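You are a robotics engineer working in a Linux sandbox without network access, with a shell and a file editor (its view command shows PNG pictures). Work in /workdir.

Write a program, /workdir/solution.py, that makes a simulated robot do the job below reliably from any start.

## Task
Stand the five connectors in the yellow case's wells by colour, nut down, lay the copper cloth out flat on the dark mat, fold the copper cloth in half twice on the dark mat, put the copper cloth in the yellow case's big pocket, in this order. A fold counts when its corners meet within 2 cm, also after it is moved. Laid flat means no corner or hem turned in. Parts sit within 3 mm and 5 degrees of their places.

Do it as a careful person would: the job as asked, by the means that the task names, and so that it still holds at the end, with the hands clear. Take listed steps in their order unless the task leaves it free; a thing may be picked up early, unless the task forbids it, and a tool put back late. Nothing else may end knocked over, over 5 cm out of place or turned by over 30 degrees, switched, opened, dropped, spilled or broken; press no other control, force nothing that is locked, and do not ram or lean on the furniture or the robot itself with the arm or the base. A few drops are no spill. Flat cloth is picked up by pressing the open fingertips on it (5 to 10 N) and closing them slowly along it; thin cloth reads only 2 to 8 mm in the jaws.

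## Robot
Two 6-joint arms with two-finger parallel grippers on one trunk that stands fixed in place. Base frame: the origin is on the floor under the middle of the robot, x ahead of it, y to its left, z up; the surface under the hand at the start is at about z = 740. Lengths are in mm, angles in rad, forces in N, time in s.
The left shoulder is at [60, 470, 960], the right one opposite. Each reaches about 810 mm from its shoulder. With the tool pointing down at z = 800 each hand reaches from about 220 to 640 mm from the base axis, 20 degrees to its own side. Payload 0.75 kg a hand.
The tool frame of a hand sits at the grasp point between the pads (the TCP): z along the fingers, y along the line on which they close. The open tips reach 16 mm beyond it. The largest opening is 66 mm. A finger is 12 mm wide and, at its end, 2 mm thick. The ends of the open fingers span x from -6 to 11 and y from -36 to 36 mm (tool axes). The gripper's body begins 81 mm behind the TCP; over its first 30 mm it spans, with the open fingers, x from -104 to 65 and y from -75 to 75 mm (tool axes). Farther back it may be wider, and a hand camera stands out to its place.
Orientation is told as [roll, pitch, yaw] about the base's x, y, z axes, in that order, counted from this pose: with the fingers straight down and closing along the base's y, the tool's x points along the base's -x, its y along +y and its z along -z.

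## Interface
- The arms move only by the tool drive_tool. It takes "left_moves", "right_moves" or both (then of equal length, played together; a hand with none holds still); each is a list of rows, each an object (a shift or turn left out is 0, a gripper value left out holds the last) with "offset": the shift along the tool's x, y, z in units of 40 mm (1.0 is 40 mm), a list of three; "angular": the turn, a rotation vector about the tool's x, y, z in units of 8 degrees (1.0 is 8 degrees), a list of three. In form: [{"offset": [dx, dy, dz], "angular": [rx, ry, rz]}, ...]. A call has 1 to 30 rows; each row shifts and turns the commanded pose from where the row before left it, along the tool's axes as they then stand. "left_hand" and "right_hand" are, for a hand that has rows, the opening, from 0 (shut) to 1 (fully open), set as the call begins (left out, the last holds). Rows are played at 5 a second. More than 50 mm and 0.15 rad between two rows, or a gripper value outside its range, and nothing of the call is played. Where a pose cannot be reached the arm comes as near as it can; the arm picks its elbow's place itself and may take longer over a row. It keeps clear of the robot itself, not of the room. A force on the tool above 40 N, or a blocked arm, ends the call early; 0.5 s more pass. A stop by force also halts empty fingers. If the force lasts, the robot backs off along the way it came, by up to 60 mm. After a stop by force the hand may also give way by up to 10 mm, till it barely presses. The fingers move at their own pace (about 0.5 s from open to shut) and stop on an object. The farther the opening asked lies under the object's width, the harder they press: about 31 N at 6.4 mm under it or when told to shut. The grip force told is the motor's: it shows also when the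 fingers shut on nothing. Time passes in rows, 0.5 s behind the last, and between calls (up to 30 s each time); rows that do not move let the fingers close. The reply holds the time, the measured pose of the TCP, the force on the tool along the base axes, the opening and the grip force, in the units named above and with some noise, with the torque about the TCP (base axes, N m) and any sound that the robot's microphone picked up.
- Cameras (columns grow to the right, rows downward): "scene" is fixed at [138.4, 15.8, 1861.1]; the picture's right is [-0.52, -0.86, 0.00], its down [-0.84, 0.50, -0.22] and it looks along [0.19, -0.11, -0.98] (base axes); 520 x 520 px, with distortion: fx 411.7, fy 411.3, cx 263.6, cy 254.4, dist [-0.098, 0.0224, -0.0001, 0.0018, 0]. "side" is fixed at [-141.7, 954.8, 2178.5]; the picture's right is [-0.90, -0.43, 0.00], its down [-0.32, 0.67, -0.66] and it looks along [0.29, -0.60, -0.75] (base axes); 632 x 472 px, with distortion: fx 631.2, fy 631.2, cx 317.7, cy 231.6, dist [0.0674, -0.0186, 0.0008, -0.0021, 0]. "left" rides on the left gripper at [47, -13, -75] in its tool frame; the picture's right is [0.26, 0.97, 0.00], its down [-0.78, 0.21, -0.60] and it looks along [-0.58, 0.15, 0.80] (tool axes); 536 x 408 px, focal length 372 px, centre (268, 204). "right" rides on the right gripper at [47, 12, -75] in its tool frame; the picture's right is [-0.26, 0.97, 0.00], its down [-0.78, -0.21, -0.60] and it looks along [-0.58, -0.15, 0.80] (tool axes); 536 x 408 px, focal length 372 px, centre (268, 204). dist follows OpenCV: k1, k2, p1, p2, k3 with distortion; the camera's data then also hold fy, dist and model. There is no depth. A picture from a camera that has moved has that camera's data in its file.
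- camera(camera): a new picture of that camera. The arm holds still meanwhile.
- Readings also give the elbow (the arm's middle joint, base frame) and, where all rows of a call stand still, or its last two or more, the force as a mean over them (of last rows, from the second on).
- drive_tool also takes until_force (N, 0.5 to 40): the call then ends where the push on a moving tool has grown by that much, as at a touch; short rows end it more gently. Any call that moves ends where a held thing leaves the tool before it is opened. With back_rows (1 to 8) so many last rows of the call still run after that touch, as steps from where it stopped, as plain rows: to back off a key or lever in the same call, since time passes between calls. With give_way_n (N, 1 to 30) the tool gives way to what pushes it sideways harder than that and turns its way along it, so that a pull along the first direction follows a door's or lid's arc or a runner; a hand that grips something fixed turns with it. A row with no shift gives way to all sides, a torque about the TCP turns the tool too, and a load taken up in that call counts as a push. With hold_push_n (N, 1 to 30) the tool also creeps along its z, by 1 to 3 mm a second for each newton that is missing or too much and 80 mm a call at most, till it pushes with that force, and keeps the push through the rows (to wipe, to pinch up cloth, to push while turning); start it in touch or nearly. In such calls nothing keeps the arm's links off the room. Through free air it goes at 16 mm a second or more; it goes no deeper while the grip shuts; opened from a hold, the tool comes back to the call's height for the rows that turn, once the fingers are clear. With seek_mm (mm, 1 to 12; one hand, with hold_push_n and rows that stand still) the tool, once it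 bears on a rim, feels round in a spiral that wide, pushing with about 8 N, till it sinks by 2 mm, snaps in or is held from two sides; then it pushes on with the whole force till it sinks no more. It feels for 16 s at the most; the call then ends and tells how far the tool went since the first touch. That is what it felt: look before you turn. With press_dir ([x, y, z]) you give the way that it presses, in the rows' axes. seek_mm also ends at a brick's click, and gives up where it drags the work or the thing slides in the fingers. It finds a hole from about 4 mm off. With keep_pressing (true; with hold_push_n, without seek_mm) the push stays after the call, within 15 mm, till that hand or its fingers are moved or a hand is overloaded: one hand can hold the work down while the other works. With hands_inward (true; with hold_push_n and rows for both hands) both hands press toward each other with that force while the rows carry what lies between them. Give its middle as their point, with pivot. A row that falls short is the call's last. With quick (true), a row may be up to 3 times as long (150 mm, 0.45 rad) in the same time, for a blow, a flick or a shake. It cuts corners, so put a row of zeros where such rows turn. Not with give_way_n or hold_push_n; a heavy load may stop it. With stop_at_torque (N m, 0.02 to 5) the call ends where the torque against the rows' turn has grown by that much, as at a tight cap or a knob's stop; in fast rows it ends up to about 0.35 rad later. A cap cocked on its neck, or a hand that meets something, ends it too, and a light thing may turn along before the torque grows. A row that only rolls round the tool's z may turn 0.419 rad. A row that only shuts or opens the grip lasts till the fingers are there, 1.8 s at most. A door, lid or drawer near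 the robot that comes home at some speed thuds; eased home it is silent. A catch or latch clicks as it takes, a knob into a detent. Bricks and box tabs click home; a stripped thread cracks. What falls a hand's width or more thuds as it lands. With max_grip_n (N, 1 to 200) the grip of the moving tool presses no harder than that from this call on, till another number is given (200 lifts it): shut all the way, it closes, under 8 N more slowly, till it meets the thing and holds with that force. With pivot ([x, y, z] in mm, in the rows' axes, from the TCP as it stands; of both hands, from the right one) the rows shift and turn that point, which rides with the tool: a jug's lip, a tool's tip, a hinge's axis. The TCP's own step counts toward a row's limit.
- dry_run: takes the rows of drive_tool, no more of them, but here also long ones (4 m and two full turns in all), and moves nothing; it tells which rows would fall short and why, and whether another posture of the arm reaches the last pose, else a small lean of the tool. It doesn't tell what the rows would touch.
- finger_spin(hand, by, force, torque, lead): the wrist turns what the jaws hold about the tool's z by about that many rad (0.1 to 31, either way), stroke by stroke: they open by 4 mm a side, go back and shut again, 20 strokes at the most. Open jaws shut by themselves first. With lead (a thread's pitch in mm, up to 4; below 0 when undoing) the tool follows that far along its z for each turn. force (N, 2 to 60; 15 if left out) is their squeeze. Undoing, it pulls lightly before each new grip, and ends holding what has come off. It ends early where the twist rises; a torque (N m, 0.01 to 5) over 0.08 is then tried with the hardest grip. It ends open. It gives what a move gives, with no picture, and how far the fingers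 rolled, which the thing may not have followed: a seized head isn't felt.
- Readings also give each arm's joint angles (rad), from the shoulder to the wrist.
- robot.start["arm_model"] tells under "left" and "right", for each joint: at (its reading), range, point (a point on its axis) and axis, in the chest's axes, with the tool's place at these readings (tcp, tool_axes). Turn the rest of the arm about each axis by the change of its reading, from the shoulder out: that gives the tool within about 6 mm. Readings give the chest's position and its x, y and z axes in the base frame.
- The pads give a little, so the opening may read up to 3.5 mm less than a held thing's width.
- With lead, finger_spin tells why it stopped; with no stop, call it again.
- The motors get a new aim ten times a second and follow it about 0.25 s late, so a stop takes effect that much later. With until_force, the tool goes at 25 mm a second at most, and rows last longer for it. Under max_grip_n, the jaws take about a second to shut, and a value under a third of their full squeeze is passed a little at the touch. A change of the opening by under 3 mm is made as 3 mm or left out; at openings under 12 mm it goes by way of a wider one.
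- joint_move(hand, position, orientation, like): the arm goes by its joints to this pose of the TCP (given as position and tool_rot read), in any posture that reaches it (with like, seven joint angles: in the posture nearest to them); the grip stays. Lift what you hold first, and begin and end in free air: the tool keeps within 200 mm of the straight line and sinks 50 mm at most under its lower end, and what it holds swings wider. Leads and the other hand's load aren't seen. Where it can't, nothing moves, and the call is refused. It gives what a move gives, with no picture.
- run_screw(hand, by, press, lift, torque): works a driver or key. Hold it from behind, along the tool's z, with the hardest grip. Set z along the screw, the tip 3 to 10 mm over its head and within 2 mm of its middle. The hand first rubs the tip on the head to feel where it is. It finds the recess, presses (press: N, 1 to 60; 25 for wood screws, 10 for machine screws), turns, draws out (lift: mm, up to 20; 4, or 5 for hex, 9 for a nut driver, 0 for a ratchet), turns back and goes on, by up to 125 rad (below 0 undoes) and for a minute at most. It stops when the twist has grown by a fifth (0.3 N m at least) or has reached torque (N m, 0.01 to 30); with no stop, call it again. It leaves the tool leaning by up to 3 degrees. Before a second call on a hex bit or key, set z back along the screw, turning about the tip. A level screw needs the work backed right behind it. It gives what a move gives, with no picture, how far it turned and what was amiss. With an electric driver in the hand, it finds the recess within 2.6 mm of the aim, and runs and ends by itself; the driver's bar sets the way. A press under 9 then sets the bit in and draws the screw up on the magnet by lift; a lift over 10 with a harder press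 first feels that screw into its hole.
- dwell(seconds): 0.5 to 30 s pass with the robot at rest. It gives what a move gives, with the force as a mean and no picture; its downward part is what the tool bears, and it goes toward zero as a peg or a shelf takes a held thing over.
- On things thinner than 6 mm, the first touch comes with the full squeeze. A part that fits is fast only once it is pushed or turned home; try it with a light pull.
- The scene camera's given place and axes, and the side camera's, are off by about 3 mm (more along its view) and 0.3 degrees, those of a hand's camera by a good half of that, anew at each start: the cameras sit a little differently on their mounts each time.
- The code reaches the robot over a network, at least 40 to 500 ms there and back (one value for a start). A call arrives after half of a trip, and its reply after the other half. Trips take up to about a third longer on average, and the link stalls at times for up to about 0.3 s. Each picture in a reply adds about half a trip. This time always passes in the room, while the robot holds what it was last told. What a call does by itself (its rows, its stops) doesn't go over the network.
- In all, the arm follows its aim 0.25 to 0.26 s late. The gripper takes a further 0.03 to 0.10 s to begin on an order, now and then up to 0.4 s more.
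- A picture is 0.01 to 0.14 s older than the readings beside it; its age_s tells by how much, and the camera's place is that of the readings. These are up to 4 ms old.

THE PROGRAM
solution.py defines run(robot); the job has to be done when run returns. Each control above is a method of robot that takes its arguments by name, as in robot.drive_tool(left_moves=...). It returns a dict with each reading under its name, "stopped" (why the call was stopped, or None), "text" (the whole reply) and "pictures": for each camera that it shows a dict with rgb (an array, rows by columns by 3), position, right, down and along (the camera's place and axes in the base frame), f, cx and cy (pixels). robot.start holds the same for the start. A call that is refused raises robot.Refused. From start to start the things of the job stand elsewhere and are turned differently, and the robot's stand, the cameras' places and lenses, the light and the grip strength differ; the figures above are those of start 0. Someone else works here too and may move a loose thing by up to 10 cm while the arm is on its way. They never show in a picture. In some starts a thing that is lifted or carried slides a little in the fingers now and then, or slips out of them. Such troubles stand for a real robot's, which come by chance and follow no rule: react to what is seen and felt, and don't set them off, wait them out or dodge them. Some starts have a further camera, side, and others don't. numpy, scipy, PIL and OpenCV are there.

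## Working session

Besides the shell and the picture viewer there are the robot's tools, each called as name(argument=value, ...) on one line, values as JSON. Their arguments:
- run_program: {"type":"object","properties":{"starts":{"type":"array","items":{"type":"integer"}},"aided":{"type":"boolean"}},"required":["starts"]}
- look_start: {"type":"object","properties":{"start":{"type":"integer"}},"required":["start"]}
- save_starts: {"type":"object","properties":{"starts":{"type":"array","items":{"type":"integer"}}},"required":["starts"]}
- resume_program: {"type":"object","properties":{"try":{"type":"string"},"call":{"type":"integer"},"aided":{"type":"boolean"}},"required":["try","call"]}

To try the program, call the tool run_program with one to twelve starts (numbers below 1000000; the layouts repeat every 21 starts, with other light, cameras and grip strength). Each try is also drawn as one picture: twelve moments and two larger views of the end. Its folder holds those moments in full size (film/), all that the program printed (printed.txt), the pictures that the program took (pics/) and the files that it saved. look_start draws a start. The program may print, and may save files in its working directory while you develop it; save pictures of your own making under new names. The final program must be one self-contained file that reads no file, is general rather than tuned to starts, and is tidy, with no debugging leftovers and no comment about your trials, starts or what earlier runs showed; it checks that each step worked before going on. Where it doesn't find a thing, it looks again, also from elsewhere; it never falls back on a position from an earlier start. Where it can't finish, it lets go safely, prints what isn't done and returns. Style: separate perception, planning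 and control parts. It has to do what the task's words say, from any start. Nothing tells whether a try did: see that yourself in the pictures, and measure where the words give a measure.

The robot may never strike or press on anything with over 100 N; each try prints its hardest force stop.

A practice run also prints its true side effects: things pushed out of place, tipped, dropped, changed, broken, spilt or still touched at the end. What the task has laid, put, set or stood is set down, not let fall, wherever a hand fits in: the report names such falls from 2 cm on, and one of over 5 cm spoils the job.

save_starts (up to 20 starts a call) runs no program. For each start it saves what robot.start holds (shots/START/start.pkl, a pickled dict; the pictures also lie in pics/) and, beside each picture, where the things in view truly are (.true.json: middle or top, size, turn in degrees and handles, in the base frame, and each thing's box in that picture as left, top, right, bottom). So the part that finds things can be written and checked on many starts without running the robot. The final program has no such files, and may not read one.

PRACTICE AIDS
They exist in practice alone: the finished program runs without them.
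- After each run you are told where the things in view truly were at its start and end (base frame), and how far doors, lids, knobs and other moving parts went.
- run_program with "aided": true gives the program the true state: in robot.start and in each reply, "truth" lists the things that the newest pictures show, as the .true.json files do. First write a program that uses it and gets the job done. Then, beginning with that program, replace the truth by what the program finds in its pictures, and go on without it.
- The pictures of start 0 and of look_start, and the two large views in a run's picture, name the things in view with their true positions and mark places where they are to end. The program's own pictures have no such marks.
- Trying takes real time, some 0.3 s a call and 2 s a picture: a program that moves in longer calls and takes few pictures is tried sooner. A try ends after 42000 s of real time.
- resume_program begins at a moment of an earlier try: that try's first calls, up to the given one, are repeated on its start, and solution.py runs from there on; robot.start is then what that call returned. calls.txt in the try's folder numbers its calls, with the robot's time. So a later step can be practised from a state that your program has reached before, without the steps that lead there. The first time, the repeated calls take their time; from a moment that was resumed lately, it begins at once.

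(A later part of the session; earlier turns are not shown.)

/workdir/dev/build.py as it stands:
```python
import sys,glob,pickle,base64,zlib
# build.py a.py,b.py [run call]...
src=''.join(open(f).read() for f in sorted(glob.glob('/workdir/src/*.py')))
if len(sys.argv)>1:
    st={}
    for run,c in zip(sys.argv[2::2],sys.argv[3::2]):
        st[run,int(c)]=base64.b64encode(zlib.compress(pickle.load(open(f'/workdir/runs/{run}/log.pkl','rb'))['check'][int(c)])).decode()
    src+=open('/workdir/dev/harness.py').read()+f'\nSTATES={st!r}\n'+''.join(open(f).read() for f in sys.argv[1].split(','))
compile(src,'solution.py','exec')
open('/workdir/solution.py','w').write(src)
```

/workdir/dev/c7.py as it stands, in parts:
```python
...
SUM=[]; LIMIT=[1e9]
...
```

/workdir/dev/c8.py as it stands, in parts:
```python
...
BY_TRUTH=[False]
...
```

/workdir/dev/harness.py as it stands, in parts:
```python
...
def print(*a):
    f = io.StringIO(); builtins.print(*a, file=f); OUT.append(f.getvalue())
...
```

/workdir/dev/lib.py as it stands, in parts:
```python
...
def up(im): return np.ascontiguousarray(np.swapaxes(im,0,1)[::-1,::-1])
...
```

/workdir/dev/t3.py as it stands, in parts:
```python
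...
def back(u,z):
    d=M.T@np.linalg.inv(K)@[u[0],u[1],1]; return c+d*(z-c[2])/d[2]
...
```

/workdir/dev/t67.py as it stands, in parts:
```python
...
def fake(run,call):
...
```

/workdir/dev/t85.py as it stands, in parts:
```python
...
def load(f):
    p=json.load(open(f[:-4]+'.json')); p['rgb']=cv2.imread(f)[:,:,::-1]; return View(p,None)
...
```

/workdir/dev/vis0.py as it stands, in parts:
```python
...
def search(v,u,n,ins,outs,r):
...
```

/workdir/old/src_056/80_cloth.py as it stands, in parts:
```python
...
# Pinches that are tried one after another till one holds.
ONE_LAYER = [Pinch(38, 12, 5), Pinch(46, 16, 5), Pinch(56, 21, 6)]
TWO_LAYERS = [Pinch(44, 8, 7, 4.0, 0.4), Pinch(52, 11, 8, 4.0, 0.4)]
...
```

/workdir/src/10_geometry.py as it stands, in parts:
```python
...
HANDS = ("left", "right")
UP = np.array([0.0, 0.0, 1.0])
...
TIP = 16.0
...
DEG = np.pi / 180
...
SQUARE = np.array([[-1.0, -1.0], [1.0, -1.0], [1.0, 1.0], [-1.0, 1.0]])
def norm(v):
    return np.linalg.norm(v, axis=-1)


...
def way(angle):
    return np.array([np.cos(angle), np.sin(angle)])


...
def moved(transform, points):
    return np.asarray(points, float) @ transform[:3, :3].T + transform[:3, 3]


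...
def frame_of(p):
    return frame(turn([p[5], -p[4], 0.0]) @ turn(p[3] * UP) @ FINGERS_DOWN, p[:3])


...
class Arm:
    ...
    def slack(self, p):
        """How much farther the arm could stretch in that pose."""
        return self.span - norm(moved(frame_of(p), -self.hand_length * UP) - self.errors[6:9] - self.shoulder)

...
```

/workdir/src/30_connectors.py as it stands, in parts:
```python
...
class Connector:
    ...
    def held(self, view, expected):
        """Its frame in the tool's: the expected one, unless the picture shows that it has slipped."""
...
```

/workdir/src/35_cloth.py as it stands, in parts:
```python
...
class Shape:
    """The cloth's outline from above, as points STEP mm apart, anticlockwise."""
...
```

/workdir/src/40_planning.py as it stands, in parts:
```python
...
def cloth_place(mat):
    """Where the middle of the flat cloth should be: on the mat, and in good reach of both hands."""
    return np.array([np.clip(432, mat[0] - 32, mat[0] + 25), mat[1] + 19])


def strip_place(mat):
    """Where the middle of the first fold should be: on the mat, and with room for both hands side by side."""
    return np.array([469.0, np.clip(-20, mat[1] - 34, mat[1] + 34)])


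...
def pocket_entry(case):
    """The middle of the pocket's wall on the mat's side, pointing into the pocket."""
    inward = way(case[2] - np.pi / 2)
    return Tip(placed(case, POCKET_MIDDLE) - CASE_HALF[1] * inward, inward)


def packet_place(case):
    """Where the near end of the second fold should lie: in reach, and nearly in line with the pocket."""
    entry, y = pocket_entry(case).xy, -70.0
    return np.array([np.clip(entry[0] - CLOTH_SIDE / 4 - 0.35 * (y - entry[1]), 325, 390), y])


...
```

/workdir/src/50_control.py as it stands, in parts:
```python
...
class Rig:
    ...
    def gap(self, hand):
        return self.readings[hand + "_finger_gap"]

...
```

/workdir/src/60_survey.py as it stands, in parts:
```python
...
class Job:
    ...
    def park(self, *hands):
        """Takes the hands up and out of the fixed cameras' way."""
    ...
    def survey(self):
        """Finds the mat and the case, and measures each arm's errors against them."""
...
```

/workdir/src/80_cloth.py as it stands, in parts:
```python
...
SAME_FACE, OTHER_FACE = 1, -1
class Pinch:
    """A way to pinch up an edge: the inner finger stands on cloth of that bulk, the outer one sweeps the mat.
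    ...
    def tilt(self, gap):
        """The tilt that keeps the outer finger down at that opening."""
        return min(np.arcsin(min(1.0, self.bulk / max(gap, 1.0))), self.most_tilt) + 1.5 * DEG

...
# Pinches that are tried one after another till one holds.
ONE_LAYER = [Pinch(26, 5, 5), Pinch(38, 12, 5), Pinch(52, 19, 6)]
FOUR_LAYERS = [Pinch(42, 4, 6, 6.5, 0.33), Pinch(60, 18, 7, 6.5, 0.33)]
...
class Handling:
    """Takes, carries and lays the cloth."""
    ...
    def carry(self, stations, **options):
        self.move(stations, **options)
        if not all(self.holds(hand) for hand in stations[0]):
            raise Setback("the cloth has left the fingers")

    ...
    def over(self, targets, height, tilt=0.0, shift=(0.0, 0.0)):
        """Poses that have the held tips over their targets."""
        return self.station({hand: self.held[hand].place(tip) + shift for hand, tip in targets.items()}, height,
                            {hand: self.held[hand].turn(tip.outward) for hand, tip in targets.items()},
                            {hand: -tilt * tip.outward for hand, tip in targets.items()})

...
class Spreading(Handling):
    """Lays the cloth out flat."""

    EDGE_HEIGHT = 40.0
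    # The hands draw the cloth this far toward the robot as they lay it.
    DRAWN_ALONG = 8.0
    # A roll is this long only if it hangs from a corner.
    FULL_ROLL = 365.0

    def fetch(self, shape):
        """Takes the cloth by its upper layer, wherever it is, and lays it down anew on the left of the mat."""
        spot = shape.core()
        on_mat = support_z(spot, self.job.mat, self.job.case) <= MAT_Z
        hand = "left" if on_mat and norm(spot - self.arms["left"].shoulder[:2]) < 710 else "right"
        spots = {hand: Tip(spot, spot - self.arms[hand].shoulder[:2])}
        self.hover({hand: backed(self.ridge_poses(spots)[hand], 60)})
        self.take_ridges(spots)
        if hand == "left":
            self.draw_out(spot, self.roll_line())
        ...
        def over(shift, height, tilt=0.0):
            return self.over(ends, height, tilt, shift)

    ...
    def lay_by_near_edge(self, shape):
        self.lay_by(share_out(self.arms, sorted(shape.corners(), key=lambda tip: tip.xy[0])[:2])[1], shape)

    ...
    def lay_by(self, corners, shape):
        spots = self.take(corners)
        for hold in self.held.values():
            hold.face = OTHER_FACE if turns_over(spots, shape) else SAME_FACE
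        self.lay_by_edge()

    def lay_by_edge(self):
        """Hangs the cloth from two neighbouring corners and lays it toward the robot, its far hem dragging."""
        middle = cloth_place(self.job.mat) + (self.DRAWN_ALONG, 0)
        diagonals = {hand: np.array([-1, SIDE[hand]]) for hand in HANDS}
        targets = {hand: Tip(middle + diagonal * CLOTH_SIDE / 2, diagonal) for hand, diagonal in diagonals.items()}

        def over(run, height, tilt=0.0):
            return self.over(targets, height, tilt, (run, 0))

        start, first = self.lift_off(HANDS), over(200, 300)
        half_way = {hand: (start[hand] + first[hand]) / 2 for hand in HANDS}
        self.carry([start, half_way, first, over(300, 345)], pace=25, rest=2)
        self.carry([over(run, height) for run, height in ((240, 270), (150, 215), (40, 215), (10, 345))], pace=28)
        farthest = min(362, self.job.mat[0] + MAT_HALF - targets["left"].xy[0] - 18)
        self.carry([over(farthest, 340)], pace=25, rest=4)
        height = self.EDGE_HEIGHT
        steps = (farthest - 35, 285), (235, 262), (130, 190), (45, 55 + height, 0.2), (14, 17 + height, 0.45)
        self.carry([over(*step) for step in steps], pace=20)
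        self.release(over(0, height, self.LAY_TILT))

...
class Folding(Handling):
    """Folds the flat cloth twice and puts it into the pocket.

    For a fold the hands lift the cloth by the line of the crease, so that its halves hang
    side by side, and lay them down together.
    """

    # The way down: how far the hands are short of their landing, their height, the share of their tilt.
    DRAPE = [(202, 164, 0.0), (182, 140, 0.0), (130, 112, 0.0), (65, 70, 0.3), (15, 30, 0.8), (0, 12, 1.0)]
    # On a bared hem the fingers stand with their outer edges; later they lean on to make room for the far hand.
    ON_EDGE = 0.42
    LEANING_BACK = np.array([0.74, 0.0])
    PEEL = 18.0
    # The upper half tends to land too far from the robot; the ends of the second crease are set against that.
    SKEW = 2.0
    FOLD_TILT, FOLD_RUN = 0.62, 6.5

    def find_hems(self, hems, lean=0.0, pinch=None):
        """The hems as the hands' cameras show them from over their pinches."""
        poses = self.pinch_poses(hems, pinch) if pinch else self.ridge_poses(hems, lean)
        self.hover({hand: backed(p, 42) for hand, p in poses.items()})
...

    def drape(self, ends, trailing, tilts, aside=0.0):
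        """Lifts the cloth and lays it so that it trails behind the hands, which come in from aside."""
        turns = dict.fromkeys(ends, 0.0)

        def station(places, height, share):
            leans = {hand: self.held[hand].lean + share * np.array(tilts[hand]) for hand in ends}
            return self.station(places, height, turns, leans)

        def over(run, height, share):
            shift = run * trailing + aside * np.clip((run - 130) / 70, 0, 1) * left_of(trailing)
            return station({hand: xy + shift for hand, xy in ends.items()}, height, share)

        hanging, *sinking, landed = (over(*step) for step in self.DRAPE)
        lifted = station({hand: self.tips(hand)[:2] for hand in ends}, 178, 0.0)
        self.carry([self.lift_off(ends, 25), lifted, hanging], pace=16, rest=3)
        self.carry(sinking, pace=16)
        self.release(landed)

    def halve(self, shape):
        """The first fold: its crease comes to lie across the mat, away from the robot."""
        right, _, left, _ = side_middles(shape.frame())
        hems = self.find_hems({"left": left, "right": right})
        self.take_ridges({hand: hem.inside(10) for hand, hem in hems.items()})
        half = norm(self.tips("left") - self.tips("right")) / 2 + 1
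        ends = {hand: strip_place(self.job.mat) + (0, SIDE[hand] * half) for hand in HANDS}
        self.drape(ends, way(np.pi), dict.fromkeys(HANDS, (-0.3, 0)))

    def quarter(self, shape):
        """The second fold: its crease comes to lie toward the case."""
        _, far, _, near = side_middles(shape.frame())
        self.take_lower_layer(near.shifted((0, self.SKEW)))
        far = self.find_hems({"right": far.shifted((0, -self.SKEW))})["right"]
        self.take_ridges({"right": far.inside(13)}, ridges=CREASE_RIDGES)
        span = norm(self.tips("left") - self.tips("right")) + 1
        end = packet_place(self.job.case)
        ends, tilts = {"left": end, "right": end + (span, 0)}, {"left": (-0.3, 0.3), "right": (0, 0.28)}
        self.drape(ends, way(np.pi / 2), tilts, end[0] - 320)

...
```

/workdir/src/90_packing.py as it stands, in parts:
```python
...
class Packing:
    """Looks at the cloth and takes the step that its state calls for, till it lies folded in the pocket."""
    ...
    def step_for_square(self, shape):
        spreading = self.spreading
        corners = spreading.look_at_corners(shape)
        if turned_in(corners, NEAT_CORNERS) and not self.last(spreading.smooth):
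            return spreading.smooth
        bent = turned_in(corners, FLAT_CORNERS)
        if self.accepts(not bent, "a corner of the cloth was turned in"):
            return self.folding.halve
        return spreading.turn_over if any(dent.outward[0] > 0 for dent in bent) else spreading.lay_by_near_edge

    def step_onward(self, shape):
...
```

```bash
cd /workdir/dev; cat > t92.py <<'E'
import glob,re,json,sys,numpy as np
for d in sorted(glob.glob('/workdir/runs/%s_*'%sys.argv[1])):
    L=[l for l in open(d+'/log.txt') if 'text:' not in l]
    print('==',d[-3:],open(d+'/printed.txt').read().split()[0]); B=[]; steps=[]; c=None
    for l in L:
        m=re.match(r'\[\d+\] ([A-Z_]+) t=',l)
        if m and m[1] in('OPEN_OUT','LAY_AGAIN','LAY_BY_NEAR_EDGE','TURN_OVER','SMOOTH'): steps.append(dict(OPEN_OUT='O',LAY_AGAIN='A',LAY_BY_NEAR_EDGE='An',TURN_OVER='At',SMOOTH='B')[m[1]])
        m=re.search(r'SHAPE (\S+) true (\S+)',l)
        if m: c=np.array(json.loads(m[2]),float)
        m=re.search(r'BLUNT (\S+) (\S+) short (\S+) z (\S+)',l)
        if m:
            k=int(np.linalg.norm(c[:,:2]-json.loads(m[2]),axis=1).argmin()); B.append('%s b%2.0f s%2s z%2s'%('K' if k%2 else ' ',float(m[1]),m[3],m[4]))
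            if len(B)==4: print('  %-8s'%''.join(steps)[-8:],' |'.join(n+B[i] for n,i in (('NR',3),('FR',1),('FL',0),('NL',2)))); B=[]; steps=[]
        m=re.search(r'STRIP.*',l)
        if m: print('           ',m[0])
E
python3 t92.py 070; grep -h ' gaps \[' ../runs/070_*/log.txt | wc -l; for v in 26 32 38 52; do echo $v $(grep -h -A1 "touch $v " ../runs/070_*/log.txt | grep -o 'gaps \[[^]]*\]' | tr -d 'gaps[],' | tr '\n' ' '); done
```

```text
== 144 V0
  OAAAA    NR  b 4 s11 z15 |FRK b 9 s11 z 0 |FL  b 3 s 3 z 0 |NLK b 2 s 2 z 0
  B        NR  b 3 s 8 z12 |FRK b 9 s13 z 0 |FL  b 3 s 1 z 0 |NLK b 2 s 5 z 0
  At       NRK b11 s19 z 9 |FR  b 3 s 7 z 1 |FLK b 0 s 4 z 7 |NL  b 4 s 5 z13
== 145 V0
  OA       NRK b 8 s21 z11 |FR  b 2 s 5 z 4 |FLK b 2 s-2 z 0 |NL  b 1 s-4 z 0
            STRIP 17.8 L [-3,2,1] R [6,14,11]
== 146 V1
  O        NR  b 2 s 4 z 2 |FRK b 0 s 9 z10 |FL  b 2 s 6 z 4 |NLK b 2 s 5 z 8
            STRIP 8.8 L [-4,-8,8] R [-6,-2,1]
== 147 V1
  OA       NR  b 1 s 7 z 4 |FRK b11 s32 z13 |FL  b 1 s-1 z 0 |NLK b 0 s 4 z 6
  B        NR  b 1 s 5 z 4 |FRK b 1 s 8 z16 |FL  b 2 s-0 z 0 |NLK b 0 s 9 z 5
            STRIP 12.3 L [-1,3,4] R [-9,6,7]
== 148 V1
  O        NR  b 1 s 2 z 9 |FRK b 2 s 7 z 0 |FL  b 0 s 6 z 5 |NLK b 3 s 6 z13
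            STRIP 10.5 L [2,-8,12] R [-2,-6,3]
  OA       NRK b 0 s-2 z 0 |FR  b 0 s 8 z 6 |FLK b 4 s24 z19 |NL  b 3 s 0 z 0
            STRIP 7.5 L [-3,4,1] R [-4,5,0]
== 149 V1
  O        NR  b 1 s 4 z11 |FRK b16 s31 z18 |FL  b 0 s 7 z 7 |NLK b11 s13 z 0
  B        NR  b 1 s 2 z 0 |FRK b 1 s 9 z18 |FL  b 0 s 7 z 7 |NLK b 9 s10 z 0
  An       NR  b 1 s 3 z 6 |FRK b 0 s14 z19 |FL  b 0 s 6 z 7 |NLK b11 s12 z 0
  B        NR  b 1 s 6 z 0 |FRK b 1 s18 z19 |FL  b 0 s 5 z 7 |NLK b12 s14 z 0
  An       NR  b 1 s 0 z 0 |FRK b 1 s17 z20 |FL  b 1 s 7 z 7 |NLK b11 s10 z 0
  B        NR  b 1 s 4 z 0 |FRK b 1 s19 z20 |FL  b 0 s 5 z 7 |NLK b12 s14 z 0
  An       NR  b 1 s 1 z 0 |FRK b 1 s17 z20 |FL  b 1 s 7 z 7 |NLK b10 s11 z 0
  B        NR  b 1 s 4 z 0 |FRK b 1 s19 z20 |FL  b 0 s 5 z 7 |NLK b13 s15 z 0
  An       NR  b 1 s 5 z 0 |FRK b 0 s17 z20 |FL  b 0 s 6 z 8 |NLK b 9 s13 z 0
  B        NR  b 1 s 5 z 0 |FRK b 1 s19 z20 |FL  b 0 s 5 z 8 |NLK b12 s12 z 0
  An       NR  b 1 s-1 z 0 |FRK b 1 s16 z20 |FL  b 0 s 6 z 8 |NLK b11 s14 z 0
== 150 V1
  O        NR  b 1 s-1 z 9 |FRK b 0 s 0 z 3 |FL  b 1 s 9 z 8 |NLK b 1 s 7 z 4
            STRIP 8.5 L [-5,-5,6] R [-6,-4,2]
== 151 V1
  OOA      NR  b 1 s-3 z 0 |FRK b13 s25 z 0 |FL  b 0 s10 z 9 |NLK b15 s20 z 0
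  BA       NRK b 9 s30 z12 |FR  b 0 s 3 z 5 |FLK b11 s28 z15 |NL  b 2 s 4 z 0
  B        NRK b 8 s13 z17 |FR  b 1 s 2 z 5 |FLK b 4 s20 z17 |NL  b 1 s 2 z 0
            STRIP 16.0 L [-1,-8,2] R [8,1,19]
== 152 V1
  OA       NRK b12 s25 z 8 |FR  b 1 s 9 z 1 |FLK b 2 s 0 z 0 |NL  b 2 s 2 z 0
  B        NRK b 3 s 9 z10 |FR  b 1 s 8 z 1 |FLK b 1 s 2 z 0 |NL  b 1 s 4 z 2
            STRIP 13.9 L [-21,-3,-4] R [1,-1,12]
  O        NR  b-0 s 1 z12 |FRK b 2 s18 z11 |FL  b 2 s 4 z 0 |NLK b10 s 8 z 0
  B        NR  b-0 s 5 z12 |FRK b 1 s20 z10 |FL  b 2 s 2 z 0 |NLK b12 s15 z 0
  An       NR  b 5 s 8 z14 |FRK b 2 s16 z11 |FL  b 1 s 3 z 0 |NLK b11 s10 z 0
  B        NR  b 3 s 9 z10 |FRK b 2 s19 z10 |FL  b 1 s 1 z 0 |NLK b12 s14 z 0
  An       NR  b 4 s 8 z11 |FRK b 4 s17 z11 |FL  b 1 s 3 z 0 |NLK b10 s10 z 0
== 153 V0
  O        NR  b 1 s-9 z 3 |FRK b 1 s 5 z 0 |FL  b 0 s 9 z 0 |NLK b 2 s 4 z 4
            STRIP 6.7 L [5,-6,6] R [-4,-4,1]
== 154 V1
  OAAA     NRK b10 s20 z10 |FR  b 1 s 3 z 0 |FLK b 9 s 2 z 0 |NL  b 1 s 4 z 0
  B        NRK b 2 s 9 z10 |FR  b 1 s 1 z 0 |FLK b 6 s 1 z 0 |NL  b 1 s 5 z 0
            STRIP 4.2 L [-16,9,-4] R [1,-1,10]
== 155 V1
  OO       NR  b-0 s-2 z 6 |FRK b13 s27 z 0 |FL  b 2 s 3 z 0 |NLK b10 s 6 z 0
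  B        NR  b 0 s-3 z 0 |FRK b10 s17 z 0 |FL  b 2 s 6 z 0 |NLK b10 s10 z 0
  At       NRK b12 s14 z10 |FR  b 0 s 6 z 0 |FLK b 4 s17 z10 |NL  b 0 s-4 z 9
  B        NRK b 2 s 1 z10 |FR  b 0 s 4 z 0 |FLK b 3 s18 z10 |NL  b 0 s-2 z 6
            STRIP 25.6 L [-14,11,12] R [2,1,11]
171
26 0.0 1.6 0.0 1.9 0.0 1.8 1.8 0.0 0.0 1.4 1.6 0.0 0.0 1.9 0.0 1.2 0.0 1.5 0.0 1.8 1.6 0.0 1.5 4.2 1.7 2.4 1.7
32 1.8 0.0 1.4 0.0 1.6 0.0 1.6 1.8 0.0 3.5 1.7 1.8 1.6 1.6 1.4 1.6 2.8 2.5 1.8 1.9 1.7 1.9 1.9 1.7 1.9 1.4 1.9 1.9 1.9 1.7 1.9 1.7 2.1 1.6 1.6 1.3 3.7 1.6 2.4 1.6 1.8 1.4 2.0 1.8 0.0 1.6 1.6 1.6 2.0 0.0 0.0 1.9 0.0 1.2 1.4 1.9 1.7 1.7 1.9 1.7 1.7 1.7 1.4 2.3 2.1 1.6 0.0 1.6 1.6 1.6 1.8 1.8 2.3 1.6 2.0 0.0 2.0 0.8 0.0 1.6 0.0 1.6 1.6 1.6 1.6
38 2.4 1.8 1.6 1.6 1.9 2.2 1.8 0.0 1.6 1.9 0.0 0.0 11.0 1.7 1.8 9.0 1.2 1.7 1.4 1.6 1.2 1.6 1.8
52 4.8 1.8 3.4
```

```bash
cd /workdir/src; cat > ../dev/ed.py <<'E'
def sub(f,a,b):
    f='/workdir/src/'+f; s=open(f).read(); assert s.count(a)==1,(f,a,s.count(a)); open(f,'w').write(s.replace(a,b))
E
cd ../dev; python3 - <<'E'
from ed import sub
c='80_cloth.py'
sub(c,"ONE_LAYER = [Pinch(26, 5, 5), Pinch(38, 12, 5), Pinch(52, 19, 6)]","ONE_LAYER = [Pinch(38, 12, 5), Pinch(46, 16, 5), Pinch(56, 21, 6)]")
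sub(c,'''    FULL_ROLL = 365.0
''','''    FULL_ROLL = 365.0
    # A pinch bends a tip up. With the hands tilted so far, the cloth's weight bends it back.
    BACK_TILT = 0.9
''')
sub(c,'''        self.carry([start, half_way, first, over(300, 345)], pace=25, rest=2)
''','''        self.carry([start, half_way, first, over(270, 345, self.BACK_TILT), over(300, 345)], pace=25, rest=2)
''')
sub(c,'''    # The way down: how far the hands are short of their landing, their height, the share of their tilt.
    DRAPE = [(202, 164, 0.0), (182, 140, 0.0), (130, 112, 0.0), (65, 70, 0.3), (15, 30, 0.8), (0, 12, 1.0)]
''','''    # The ways down: how far the hands are short of their landing, their height, the share of their tilt.
    # The doubled cloth hangs splayed, and its leading half must be dragged back before it bears.
    FIRST_DRAPE = [(202, 164, 0.0), (182, 140, 0.0), (130, 112, 0.0), (65, 70, 0.3), (15, 30, 0.8), (0, 12, 1.0)]
    SECOND_DRAPE = [(250, 170, 0.0), (205, 152, 0.0), (160, 134, 0.0), (110, 102, 0.0), (60, 66, 0.3), (15, 30, 0.8),
                    (0, 12, 1.0)]
''')
sub(c,"PEEL = 18.0","PEEL = 23.0")
sub(c,'''    def drape(self, ends, trailing, tilts, aside=0.0):''','''    def drape(self, ends, trailing, steps, tilts, aside=0.0):''')
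sub(c,"np.clip((run - 130) / 70, 0, 1)","np.clip((run - 130) / 100, 0, 1)")
sub(c,"for step in self.DRAPE)","for step in steps)")
sub(c,"self.drape(ends, way(np.pi), dict.fromkeys(HANDS, (-0.3, 0)))","self.drape(ends, way(np.pi), self.FIRST_DRAPE, dict.fromkeys(HANDS, (-0.3, 0)))")
sub(c,'''        ends, tilts = {"left": end, "right": end + (span, 0)}, {"left": (-0.3, 0.3), "right": (0, 0.28)}
        self.drape(ends, way(np.pi / 2), tilts, end[0] - 320)''','''        for hold in self.held.values():
            hold.lean = hold.lean + (0, 0.3)
        ends, tilts = {"left": end, "right": end + (span, 0)}, {"left": (-0.3, 0), "right": (0, 0)}
        self.drape(ends, way(np.pi / 2), self.SECOND_DRAPE, tilts, end[0] - 320)''')
sub('40_planning.py',"entry, y = pocket_entry(case).xy, -70.0","entry, y = pocket_entry(case).xy, -90.0")
sub('90_packing.py','''        return spreading.turn_over if any(dent.outward[0] > 0 for dent in bent) else spreading.lay_by_near_edge
''','''        face_up = spreading.turn_over in self.history[-2:] and all(dent.outward[0] < 0 for dent in bent)
        return spreading.lay_by_near_edge if face_up else spreading.turn_over
''')
E
cat t67.py | head -50; grep -n "def reaching" -A22 ../src/10_geometry.py; grep -n "def takes" -A14 ../src/10_geometry.py
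```

```text
from lib import *
# kinematic stand-in: catches exceptions and unreachable poses in the cloth steps
def fake(run,call):
    st=state(run,call); rd=st['rig']['readings']
    class R:
        start=rd
        def drive_tool(s,**a):
            for h in HANDS:
                if h+'_hand' in a: rd[h+'_finger_gap']=max(4,66*a[h+'_hand'])
                T=aim[h]
                for m in a.get(h+'_moves',[]):
                    T=T@twist(np.r_[np.array(m['angular'])*8*DEG,np.array(m['offset'])*40])
                    p=pose_of(T,plain[h].bearing(T[:3,3])-q[h][5]*plain[h].roll_sign); j=plain[h].joints_for(p,0)
                    if j is None: print('   unreachable',h,p[:3].round(),(p[3:]/DEG).round())
                    else: q[h]=j
                    rows[0]+=1/len([k for k in a if k.endswith('_moves')])
                aim[h]=T; rd[h+'_position']=T[:3,3]; rd[h+'_tool_rot']=Rotation.from_matrix(T[:3,:3]@FINGERS_DOWN).as_euler('xyz'); rd[h+'_joint angles']=np.insert(q[h],2,0)
            return dict(rd,stopped=None,text='')
    job=Job(R()); job.__dict__.update(st['job']); rig=job.rig; rig.fixed_cameras=['scene']
    aim={h:rig.read_frame(h) for h in HANDS}; q={h:rig.joints(h) for h in HANDS}; plain=rig.arms; rows=[0]
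    return job,rows
if __name__=='__main__':
  for run in ['060_start85','060_start86','060_start87','060_start89','060_start90','060_start92','060_start94']:
    V=views(run); sc=[v for v in V if v.camera=='scene']; S=[(v,Shape.seen_in(v)) for v in sc]
    flat=[s for v,s in S if s and s.share>.95][-1]; pk=[(v,s) for v,s in S if s and .22<s.share<.3 and v.call>150]
    job,rows=fake(run,pk[0][0].call); close=[v for v in V if v.camera=='left'][-1]
    def look(c): p=job.rig.pose(c if c in HANDS else 'left'); return close
    job.rig.look=look; job.find_landmarks=lambda:job.park(*HANDS); hem_near=lambda v,h,z:h
    import lib; lib.hem_near=hem_near
    P=Packing(job); print(run,job.mat[:2].round()); f=P.folding; f.FOLD_TILT=.85
    _s=f.shut
    def shut(*a): p=job.rig.pose('right'); print('   shut at',p[:3].round(),(p[3:]/DEG).round(),'outer tip',moved(job.rig.tool('right'),(0,-18,16)).round()); _s(*a); print('   after',moved(job.rig.tool('right'),(0,0,16)).round())
    f.shut=shut
    strip=[s for v,s in S if s and .45<s.share<.55][-1]; sp=P.spreading
    bluntness=lambda *a:np.float64(7.0); lib.bluntness=bluntness
    job.rig.robot.Refused=KeyError
    r0=rows[0]; sp.smooth(flat); print('rows',rows[0]-r0); print(f.look_at_strip(strip))
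    for s in (strip,pk[0][1],pk[1][1],pk[-1][1]): job.park(*HANDS); print('core',s.core(),s.frame()[3]); sp.fetch(s)
261:    def reaching(self, xy, z, yaw, lean=(0.0, 0.0)):
262-        """A pose with the fingertips there, as near to that yaw and lean as the arm allows."""
263-        bearing = self.bearing(xy)
264-        for turn_share, lean_share in itertools.product((1.0, 0.8, 0.5, 0.0), np.linspace(1, 0, 13)):
265-            facing = bearing + turn_share * (yaw - bearing)
266-            for more in np.arange(0, 1.35, 0.03):
267-                leaning = lean_share * np.asarray(lean) + more * way(bearing)
268-                leaning[0] = min(leaning[0], most_lean_ahead(at_height(xy, z), facing))
269-                p = by_tips(pose(xy, z, facing, leaning))
270-                if self.takes(p):
271-                    return p
272-                if self.slack(p) > 60:
273-                    break
274-        raise Setback("a place is out of reach")
253:    def takes(self, p):
254-        """Whether the arm has the pose with room to spare, off the robot's own plate and with the wrist bent."""
255-        tips = moved(frame_of(p), TIP * UP)
256-        if self.slack(p) < 14 or p[4] > most_lean_ahead(tips, p[3]) + 1e-6:
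257-            return False
258-        q = self.joints_for(p)
259-        return q is not None and q[4] > 0.22 and abs(q[3]) < 1.5
260-
261-    def reaching(self, xy, z, yaw, lean=(0.0, 0.0)):
262-        """A pose with the fingertips there, as near to that yaw and lean as the arm allows."""
263-        bearing = self.bearing(xy)
264-        for turn_share, lean_share in itertools.product((1.0, 0.8, 0.5, 0.0), np.linspace(1, 0, 13)):
265-            facing = bearing + turn_share * (yaw - bearing)
266-            for more in np.arange(0, 1.35, 0.03):
267-                leaning = lean_share * np.asarray(lean) + more * way(bearing)
```

```bash
cd /workdir/dev; python3 - <<'E'
from ed import sub
c='80_cloth.py'
sub(c,'''        def over(run, height, tilt=0.0):
            return self.over(targets, height, tilt, (run, 0))

        start, first''','''        def over(run, height, tilt=0.0):
            """Tips that are turned over are bent down, and upright fingers bend them back."""
            return self.over(targets, height, tilt * (1.0 if self.held["left"].face == SAME_FACE else 0.2), (run, 0))

        start, first''')
E
cat > t93.py <<'E'
from t67 import *
import lib
for run in ['070_start144','070_start145','070_start150','070_start151']:
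    ck=pickle.load(open('/workdir/runs/'+run+'/log.pkl','rb'))['check']
    job,rows=fake(run,60); job.rig.robot.Refused=KeyError; job.held={}; P=Packing(job); sp,f=P.spreading,P.folding
    print('=====',run,job.mat[:2].round())
    m=cloth_place(job.mat); job.rig.look=lambda c:None; lib.hem_near=lambda v,h,z:h; lib.lies_at=lambda *a:False
    lib.tip_in_space=lambda a,b,t,z,s:t; lib.tip_near=lambda v,t,z,s:t
    def sq(m,a,b): return Shape(np.vstack([np.linspace(p,q,60,endpoint=False) for p,q in zip(m+SQUARE*(a,b),m+np.roll(SQUARE,-1,0)*(a,b))]))
    _c=Handling.carry
    def carry(self,st,**k):
        for s in st: print('   ',*['%s%s%s sl%.0f'%(h[0],moved(frame_of(p),TIP*UP).round(),(p[3:]/DEG).round(),self.arms[h].slack(p)) for h,p in s.items()]) if show(st) else 0
        _c(self,st,**k)
    Handling.carry=carry
    show=lambda st:len(st)==5 and sp.BACK_TILT and st[3]['left'][2]>1000
    for sp.BACK_TILT in (1.15,): r0=rows[0]; sp.lay_by_near_edge(sq(m,160,160)); print('rows',rows[0]-r0); job.park(*HANDS)
    show=lambda st:len(st) in(3,5)
    f.quarter(sq(strip_place(job.mat)-(65,0),80,160)); Handling.carry=_c
E
python3 t93.py 2>&1 | cut -c1-150
```

```text
===== 070_start144 [429.  19.]
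    l[296. 174. 773.][-135.    1.   -1.] sl231 r[ 298. -101.  773.][130.   1.   1.] sl171
    l[397. 176. 908.][-135.    3.   -2.] sl141 r[ 399. -102.  908.][132.   7.   5.] sl111
    l[ 499.  179. 1044.][-135.    4.   -3.] sl17 r[ 499. -104. 1043.][135.  12.  10.] sl15
    l[ 569.  179. 1089.][-135.   47.  -47.] sl151 r[ 569. -104. 1088.][135.  47.  47.] sl121
    l[ 599.  179. 1089.][-135.   27.  -15.] sl14 r[ 599. -104. 1088.][135.  34.  23.] sl20
rows 166.0
    l[335. -13. 794.][-0. 42. -0.] sl106 r[476. -18. 767.][-0. 10. -0.] sl17
    l[335. -13. 920.][-0. 42. 17.] sl38 r[476. -18. 921.][ 0. 10. 17.] sl40
    l[320. 160. 912.][-0. 42. 17.] sl206 r[465. 160. 913.][ 0. 27. 43.] sl18
    l[325. 115. 894.][-0. 42. 17.] sl167 r[470. 115. 895.][ 0. 21. 33.] sl18
    l[335.  70. 876.][-0. 42. 17.] sl125 r[480.  70. 877.][ 0. 16. 24.] sl15
    l[341.  20. 844.][-0. 42. 17.] sl78 r[486.  20. 845.][ 0. 10. 17.] sl23
    l[341. -30. 808.][-0. 37. 17.] sl26 r[486. -30. 809.][ 0. 10. 17.] sl63
    l[341. -75. 772.][-0. 35.  5.] sl21 r[486. -75. 773.][ 0. 10. 17.] sl95
===== 070_start145 [428. -34.]
    l[296. 121. 773.][-135.    1.   -1.] sl189 r[ 298. -153.  773.][130.   1.   1.] sl214
    l[398. 123. 908.][-135.    5.   -4.] sl119 r[ 398. -155.  908.][132.   4.   3.] sl133
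    l[ 499.  126. 1044.][-135.    9.   -7.] sl15 r[ 499. -157. 1043.][135.   7.   5.] sl18
    l[ 569.  126. 1089.][-135.   47.  -47.] sl131 r[ 569. -157. 1088.][135.  47.  47.] sl143
    l[ 599.  126. 1089.][-135.   32.  -20.] sl17 r[ 599. -157. 1088.][135.  30.  17.] sl18
rows 164.0
    l[335. -17. 794.][ 0. 42.  0.] sl102 r[476. -23. 767.][-0.  9.  0.] sl16
    l[335. -17. 920.][ 0. 42. 17.] sl34 r[476. -23. 921.][ 0.  9. 17.] sl38
    l[320. 160. 912.][ 0. 42. 17.] sl206 r[465. 160. 913.][ 0. 25. 43.] sl15
    l[321. 115. 894.][ 0. 42. 17.] sl168 r[466. 115. 895.][ 0. 19. 33.] sl17
    l[324.  70. 876.][ 0. 42. 17.] sl128 r[469.  70. 877.][ 0. 14. 24.] sl18
    l[325.  20. 844.][ 0. 42. 17.] sl82 r[470.  20. 845.][ 0.  9. 17.] sl29
    l[325. -30. 808.][ 0. 37. 17.] sl30 r[470. -30. 809.][ 0.  9. 17.] sl70
    l[325. -75. 772.][ 0. 34.  6.] sl20 r[470. -75. 773.][ 0.  9. 17.] sl103
===== 070_start150 [479. -75.]
    l[311.  80. 773.][-135.    1.   -1.] sl147 r[ 313. -194.  773.][130.   1.   1.] sl236
    l[412.  83. 908.][-135.    9.   -8.] sl101 r[ 413. -196.  908.][132.   3.   2.] sl141
    l[ 514.   85. 1043.][-135.   17.  -14.] sl20 r[ 514. -197. 1043.][135.   4.   3.] sl15
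    l[ 584.   85. 1088.][-135.   47.  -47.] sl101 r[ 584. -197. 1088.][135.  47.  47.] sl145
    l[ 614.   85. 1088.][-135.   38.  -26.] sl18 r[ 614. -197. 1088.][135.  29.  14.] sl17
rows 167.0
    l[335. -38. 794.][-0. 42. -0.] sl82 r[472. -44. 766.][-0.  2. -0.] sl17
    l[335. -38. 920.][-0. 42. 17.] sl14 r[472. -44. 921.][-0.  2. 17.] sl37
    l[320. 160. 912.][-0. 42. 17.] sl206 r[461. 160. 913.][-0. 20. 46.] sl16
    l[330. 115. 894.][-0. 42. 17.] sl166 r[471. 115. 895.][-0. 16. 37.] sl17
    l[347.  70. 876.][-0. 42. 17.] sl121 r[488.  70. 877.][-0. 11. 29.] sl14
    l[359.  20. 844.][-0. 42. 17.] sl73 r[500.  20. 845.][-0.  6. 22.] sl16
    l[359. -30. 808.][-0. 37. 17.] sl21 r[500. -30. 809.][-0.  2. 17.] sl29
    l[359. -75. 772.][-0. 36.  4.] sl22 r[500. -75. 773.][-0.  2. 17.] sl60
===== 070_start151 [481. -31.]
    l[313. 124. 773.][-135.    1.   -1.] sl182 r[ 315. -150.  773.][130.   1.   1.] sl201
    l[414. 127. 908.][-135.    7.   -5.] sl117 r[ 415. -151.  908.][132.   6.   4.] sl126
    l[ 516.  130. 1044.][-135.   12.   -9.] sl17 r[ 516. -153. 1043.][135.  10.   7.] sl17
    l[ 586.  130. 1089.][-135.   47.  -47.] sl119 r[ 586. -153. 1088.][135.  47.  47.] sl129
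    l[ 616.  130. 1089.][-135.   35.  -22.] sl19 r[ 616. -153. 1088.][135.  33.  19.] sl17
rows 166.0
    l[335. -17. 795.][-0. 42. -0.] sl102 r[476. -23. 767.][-0.  9. -0.] sl16
    l[335. -17. 921.][-0. 42. 17.] sl34 r[476. -23. 921.][-0.  9. 17.] sl38
    l[320. 160. 913.][-0. 42. 17.] sl206 r[465. 160. 913.][-0. 25. 43.] sl15
    l[334. 115. 895.][-0. 42. 17.] sl164 r[479. 115. 895.][-0. 21. 34.] sl15
    l[359.  70. 877.][-0. 42. 17.] sl117 r[504.  70. 877.][-0. 18. 29.] sl20
    l[376.  20. 845.][-0. 42. 17.] sl68 r[521.  20. 845.][-0. 13. 22.] sl19
    l[376. -30. 809.][-0. 37. 17.] sl16 r[521. -30. 809.][-0.  9. 17.] sl32
    l[376. -75. 773.][-0. 37.  2.] sl22 r[521. -75. 773.][-0.  9. 17.] sl63
```

```bash
cd /workdir/dev; cat > e60.py <<'E'
def experiment(job):
    LIMIT[0]=640; BY_TRUTH[0]=True
    v=int(abs(job.rig.readings['right_position'][1])*10)%2
    Spreading.BACK_TILT=(1.1,1.4)[v]
    SUM.append('V%d'%v)
    try:
        job.survey(); print('mat',job.mat,'case',job.case)
        SUM.append('END%d'%len(Packing(job).run()))
    except TimeUp: SUM.append('TIME')
    finally: builtins.print(*SUM,'t%d'%job.rig.readings['clock'])
E
python3 - <<'E'
s=open('c8.py').read()
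s+='''
_lbe=Spreading.lay_by_edge
def lay_by_edge(self):
    print('   [%d] FACE'%NCALL[0],self.held['left'].face,self.rig.gap('left'),self.rig.gap('right')); _lbe(self)
Spreading.lay_by_edge=lay_by_edge
'''
open('c8.py','w').write(s)
E
python3 build.py c7.py,c8.py,e60.py; cp -r ../src ../old/src_071
```

```text
(no output)
```

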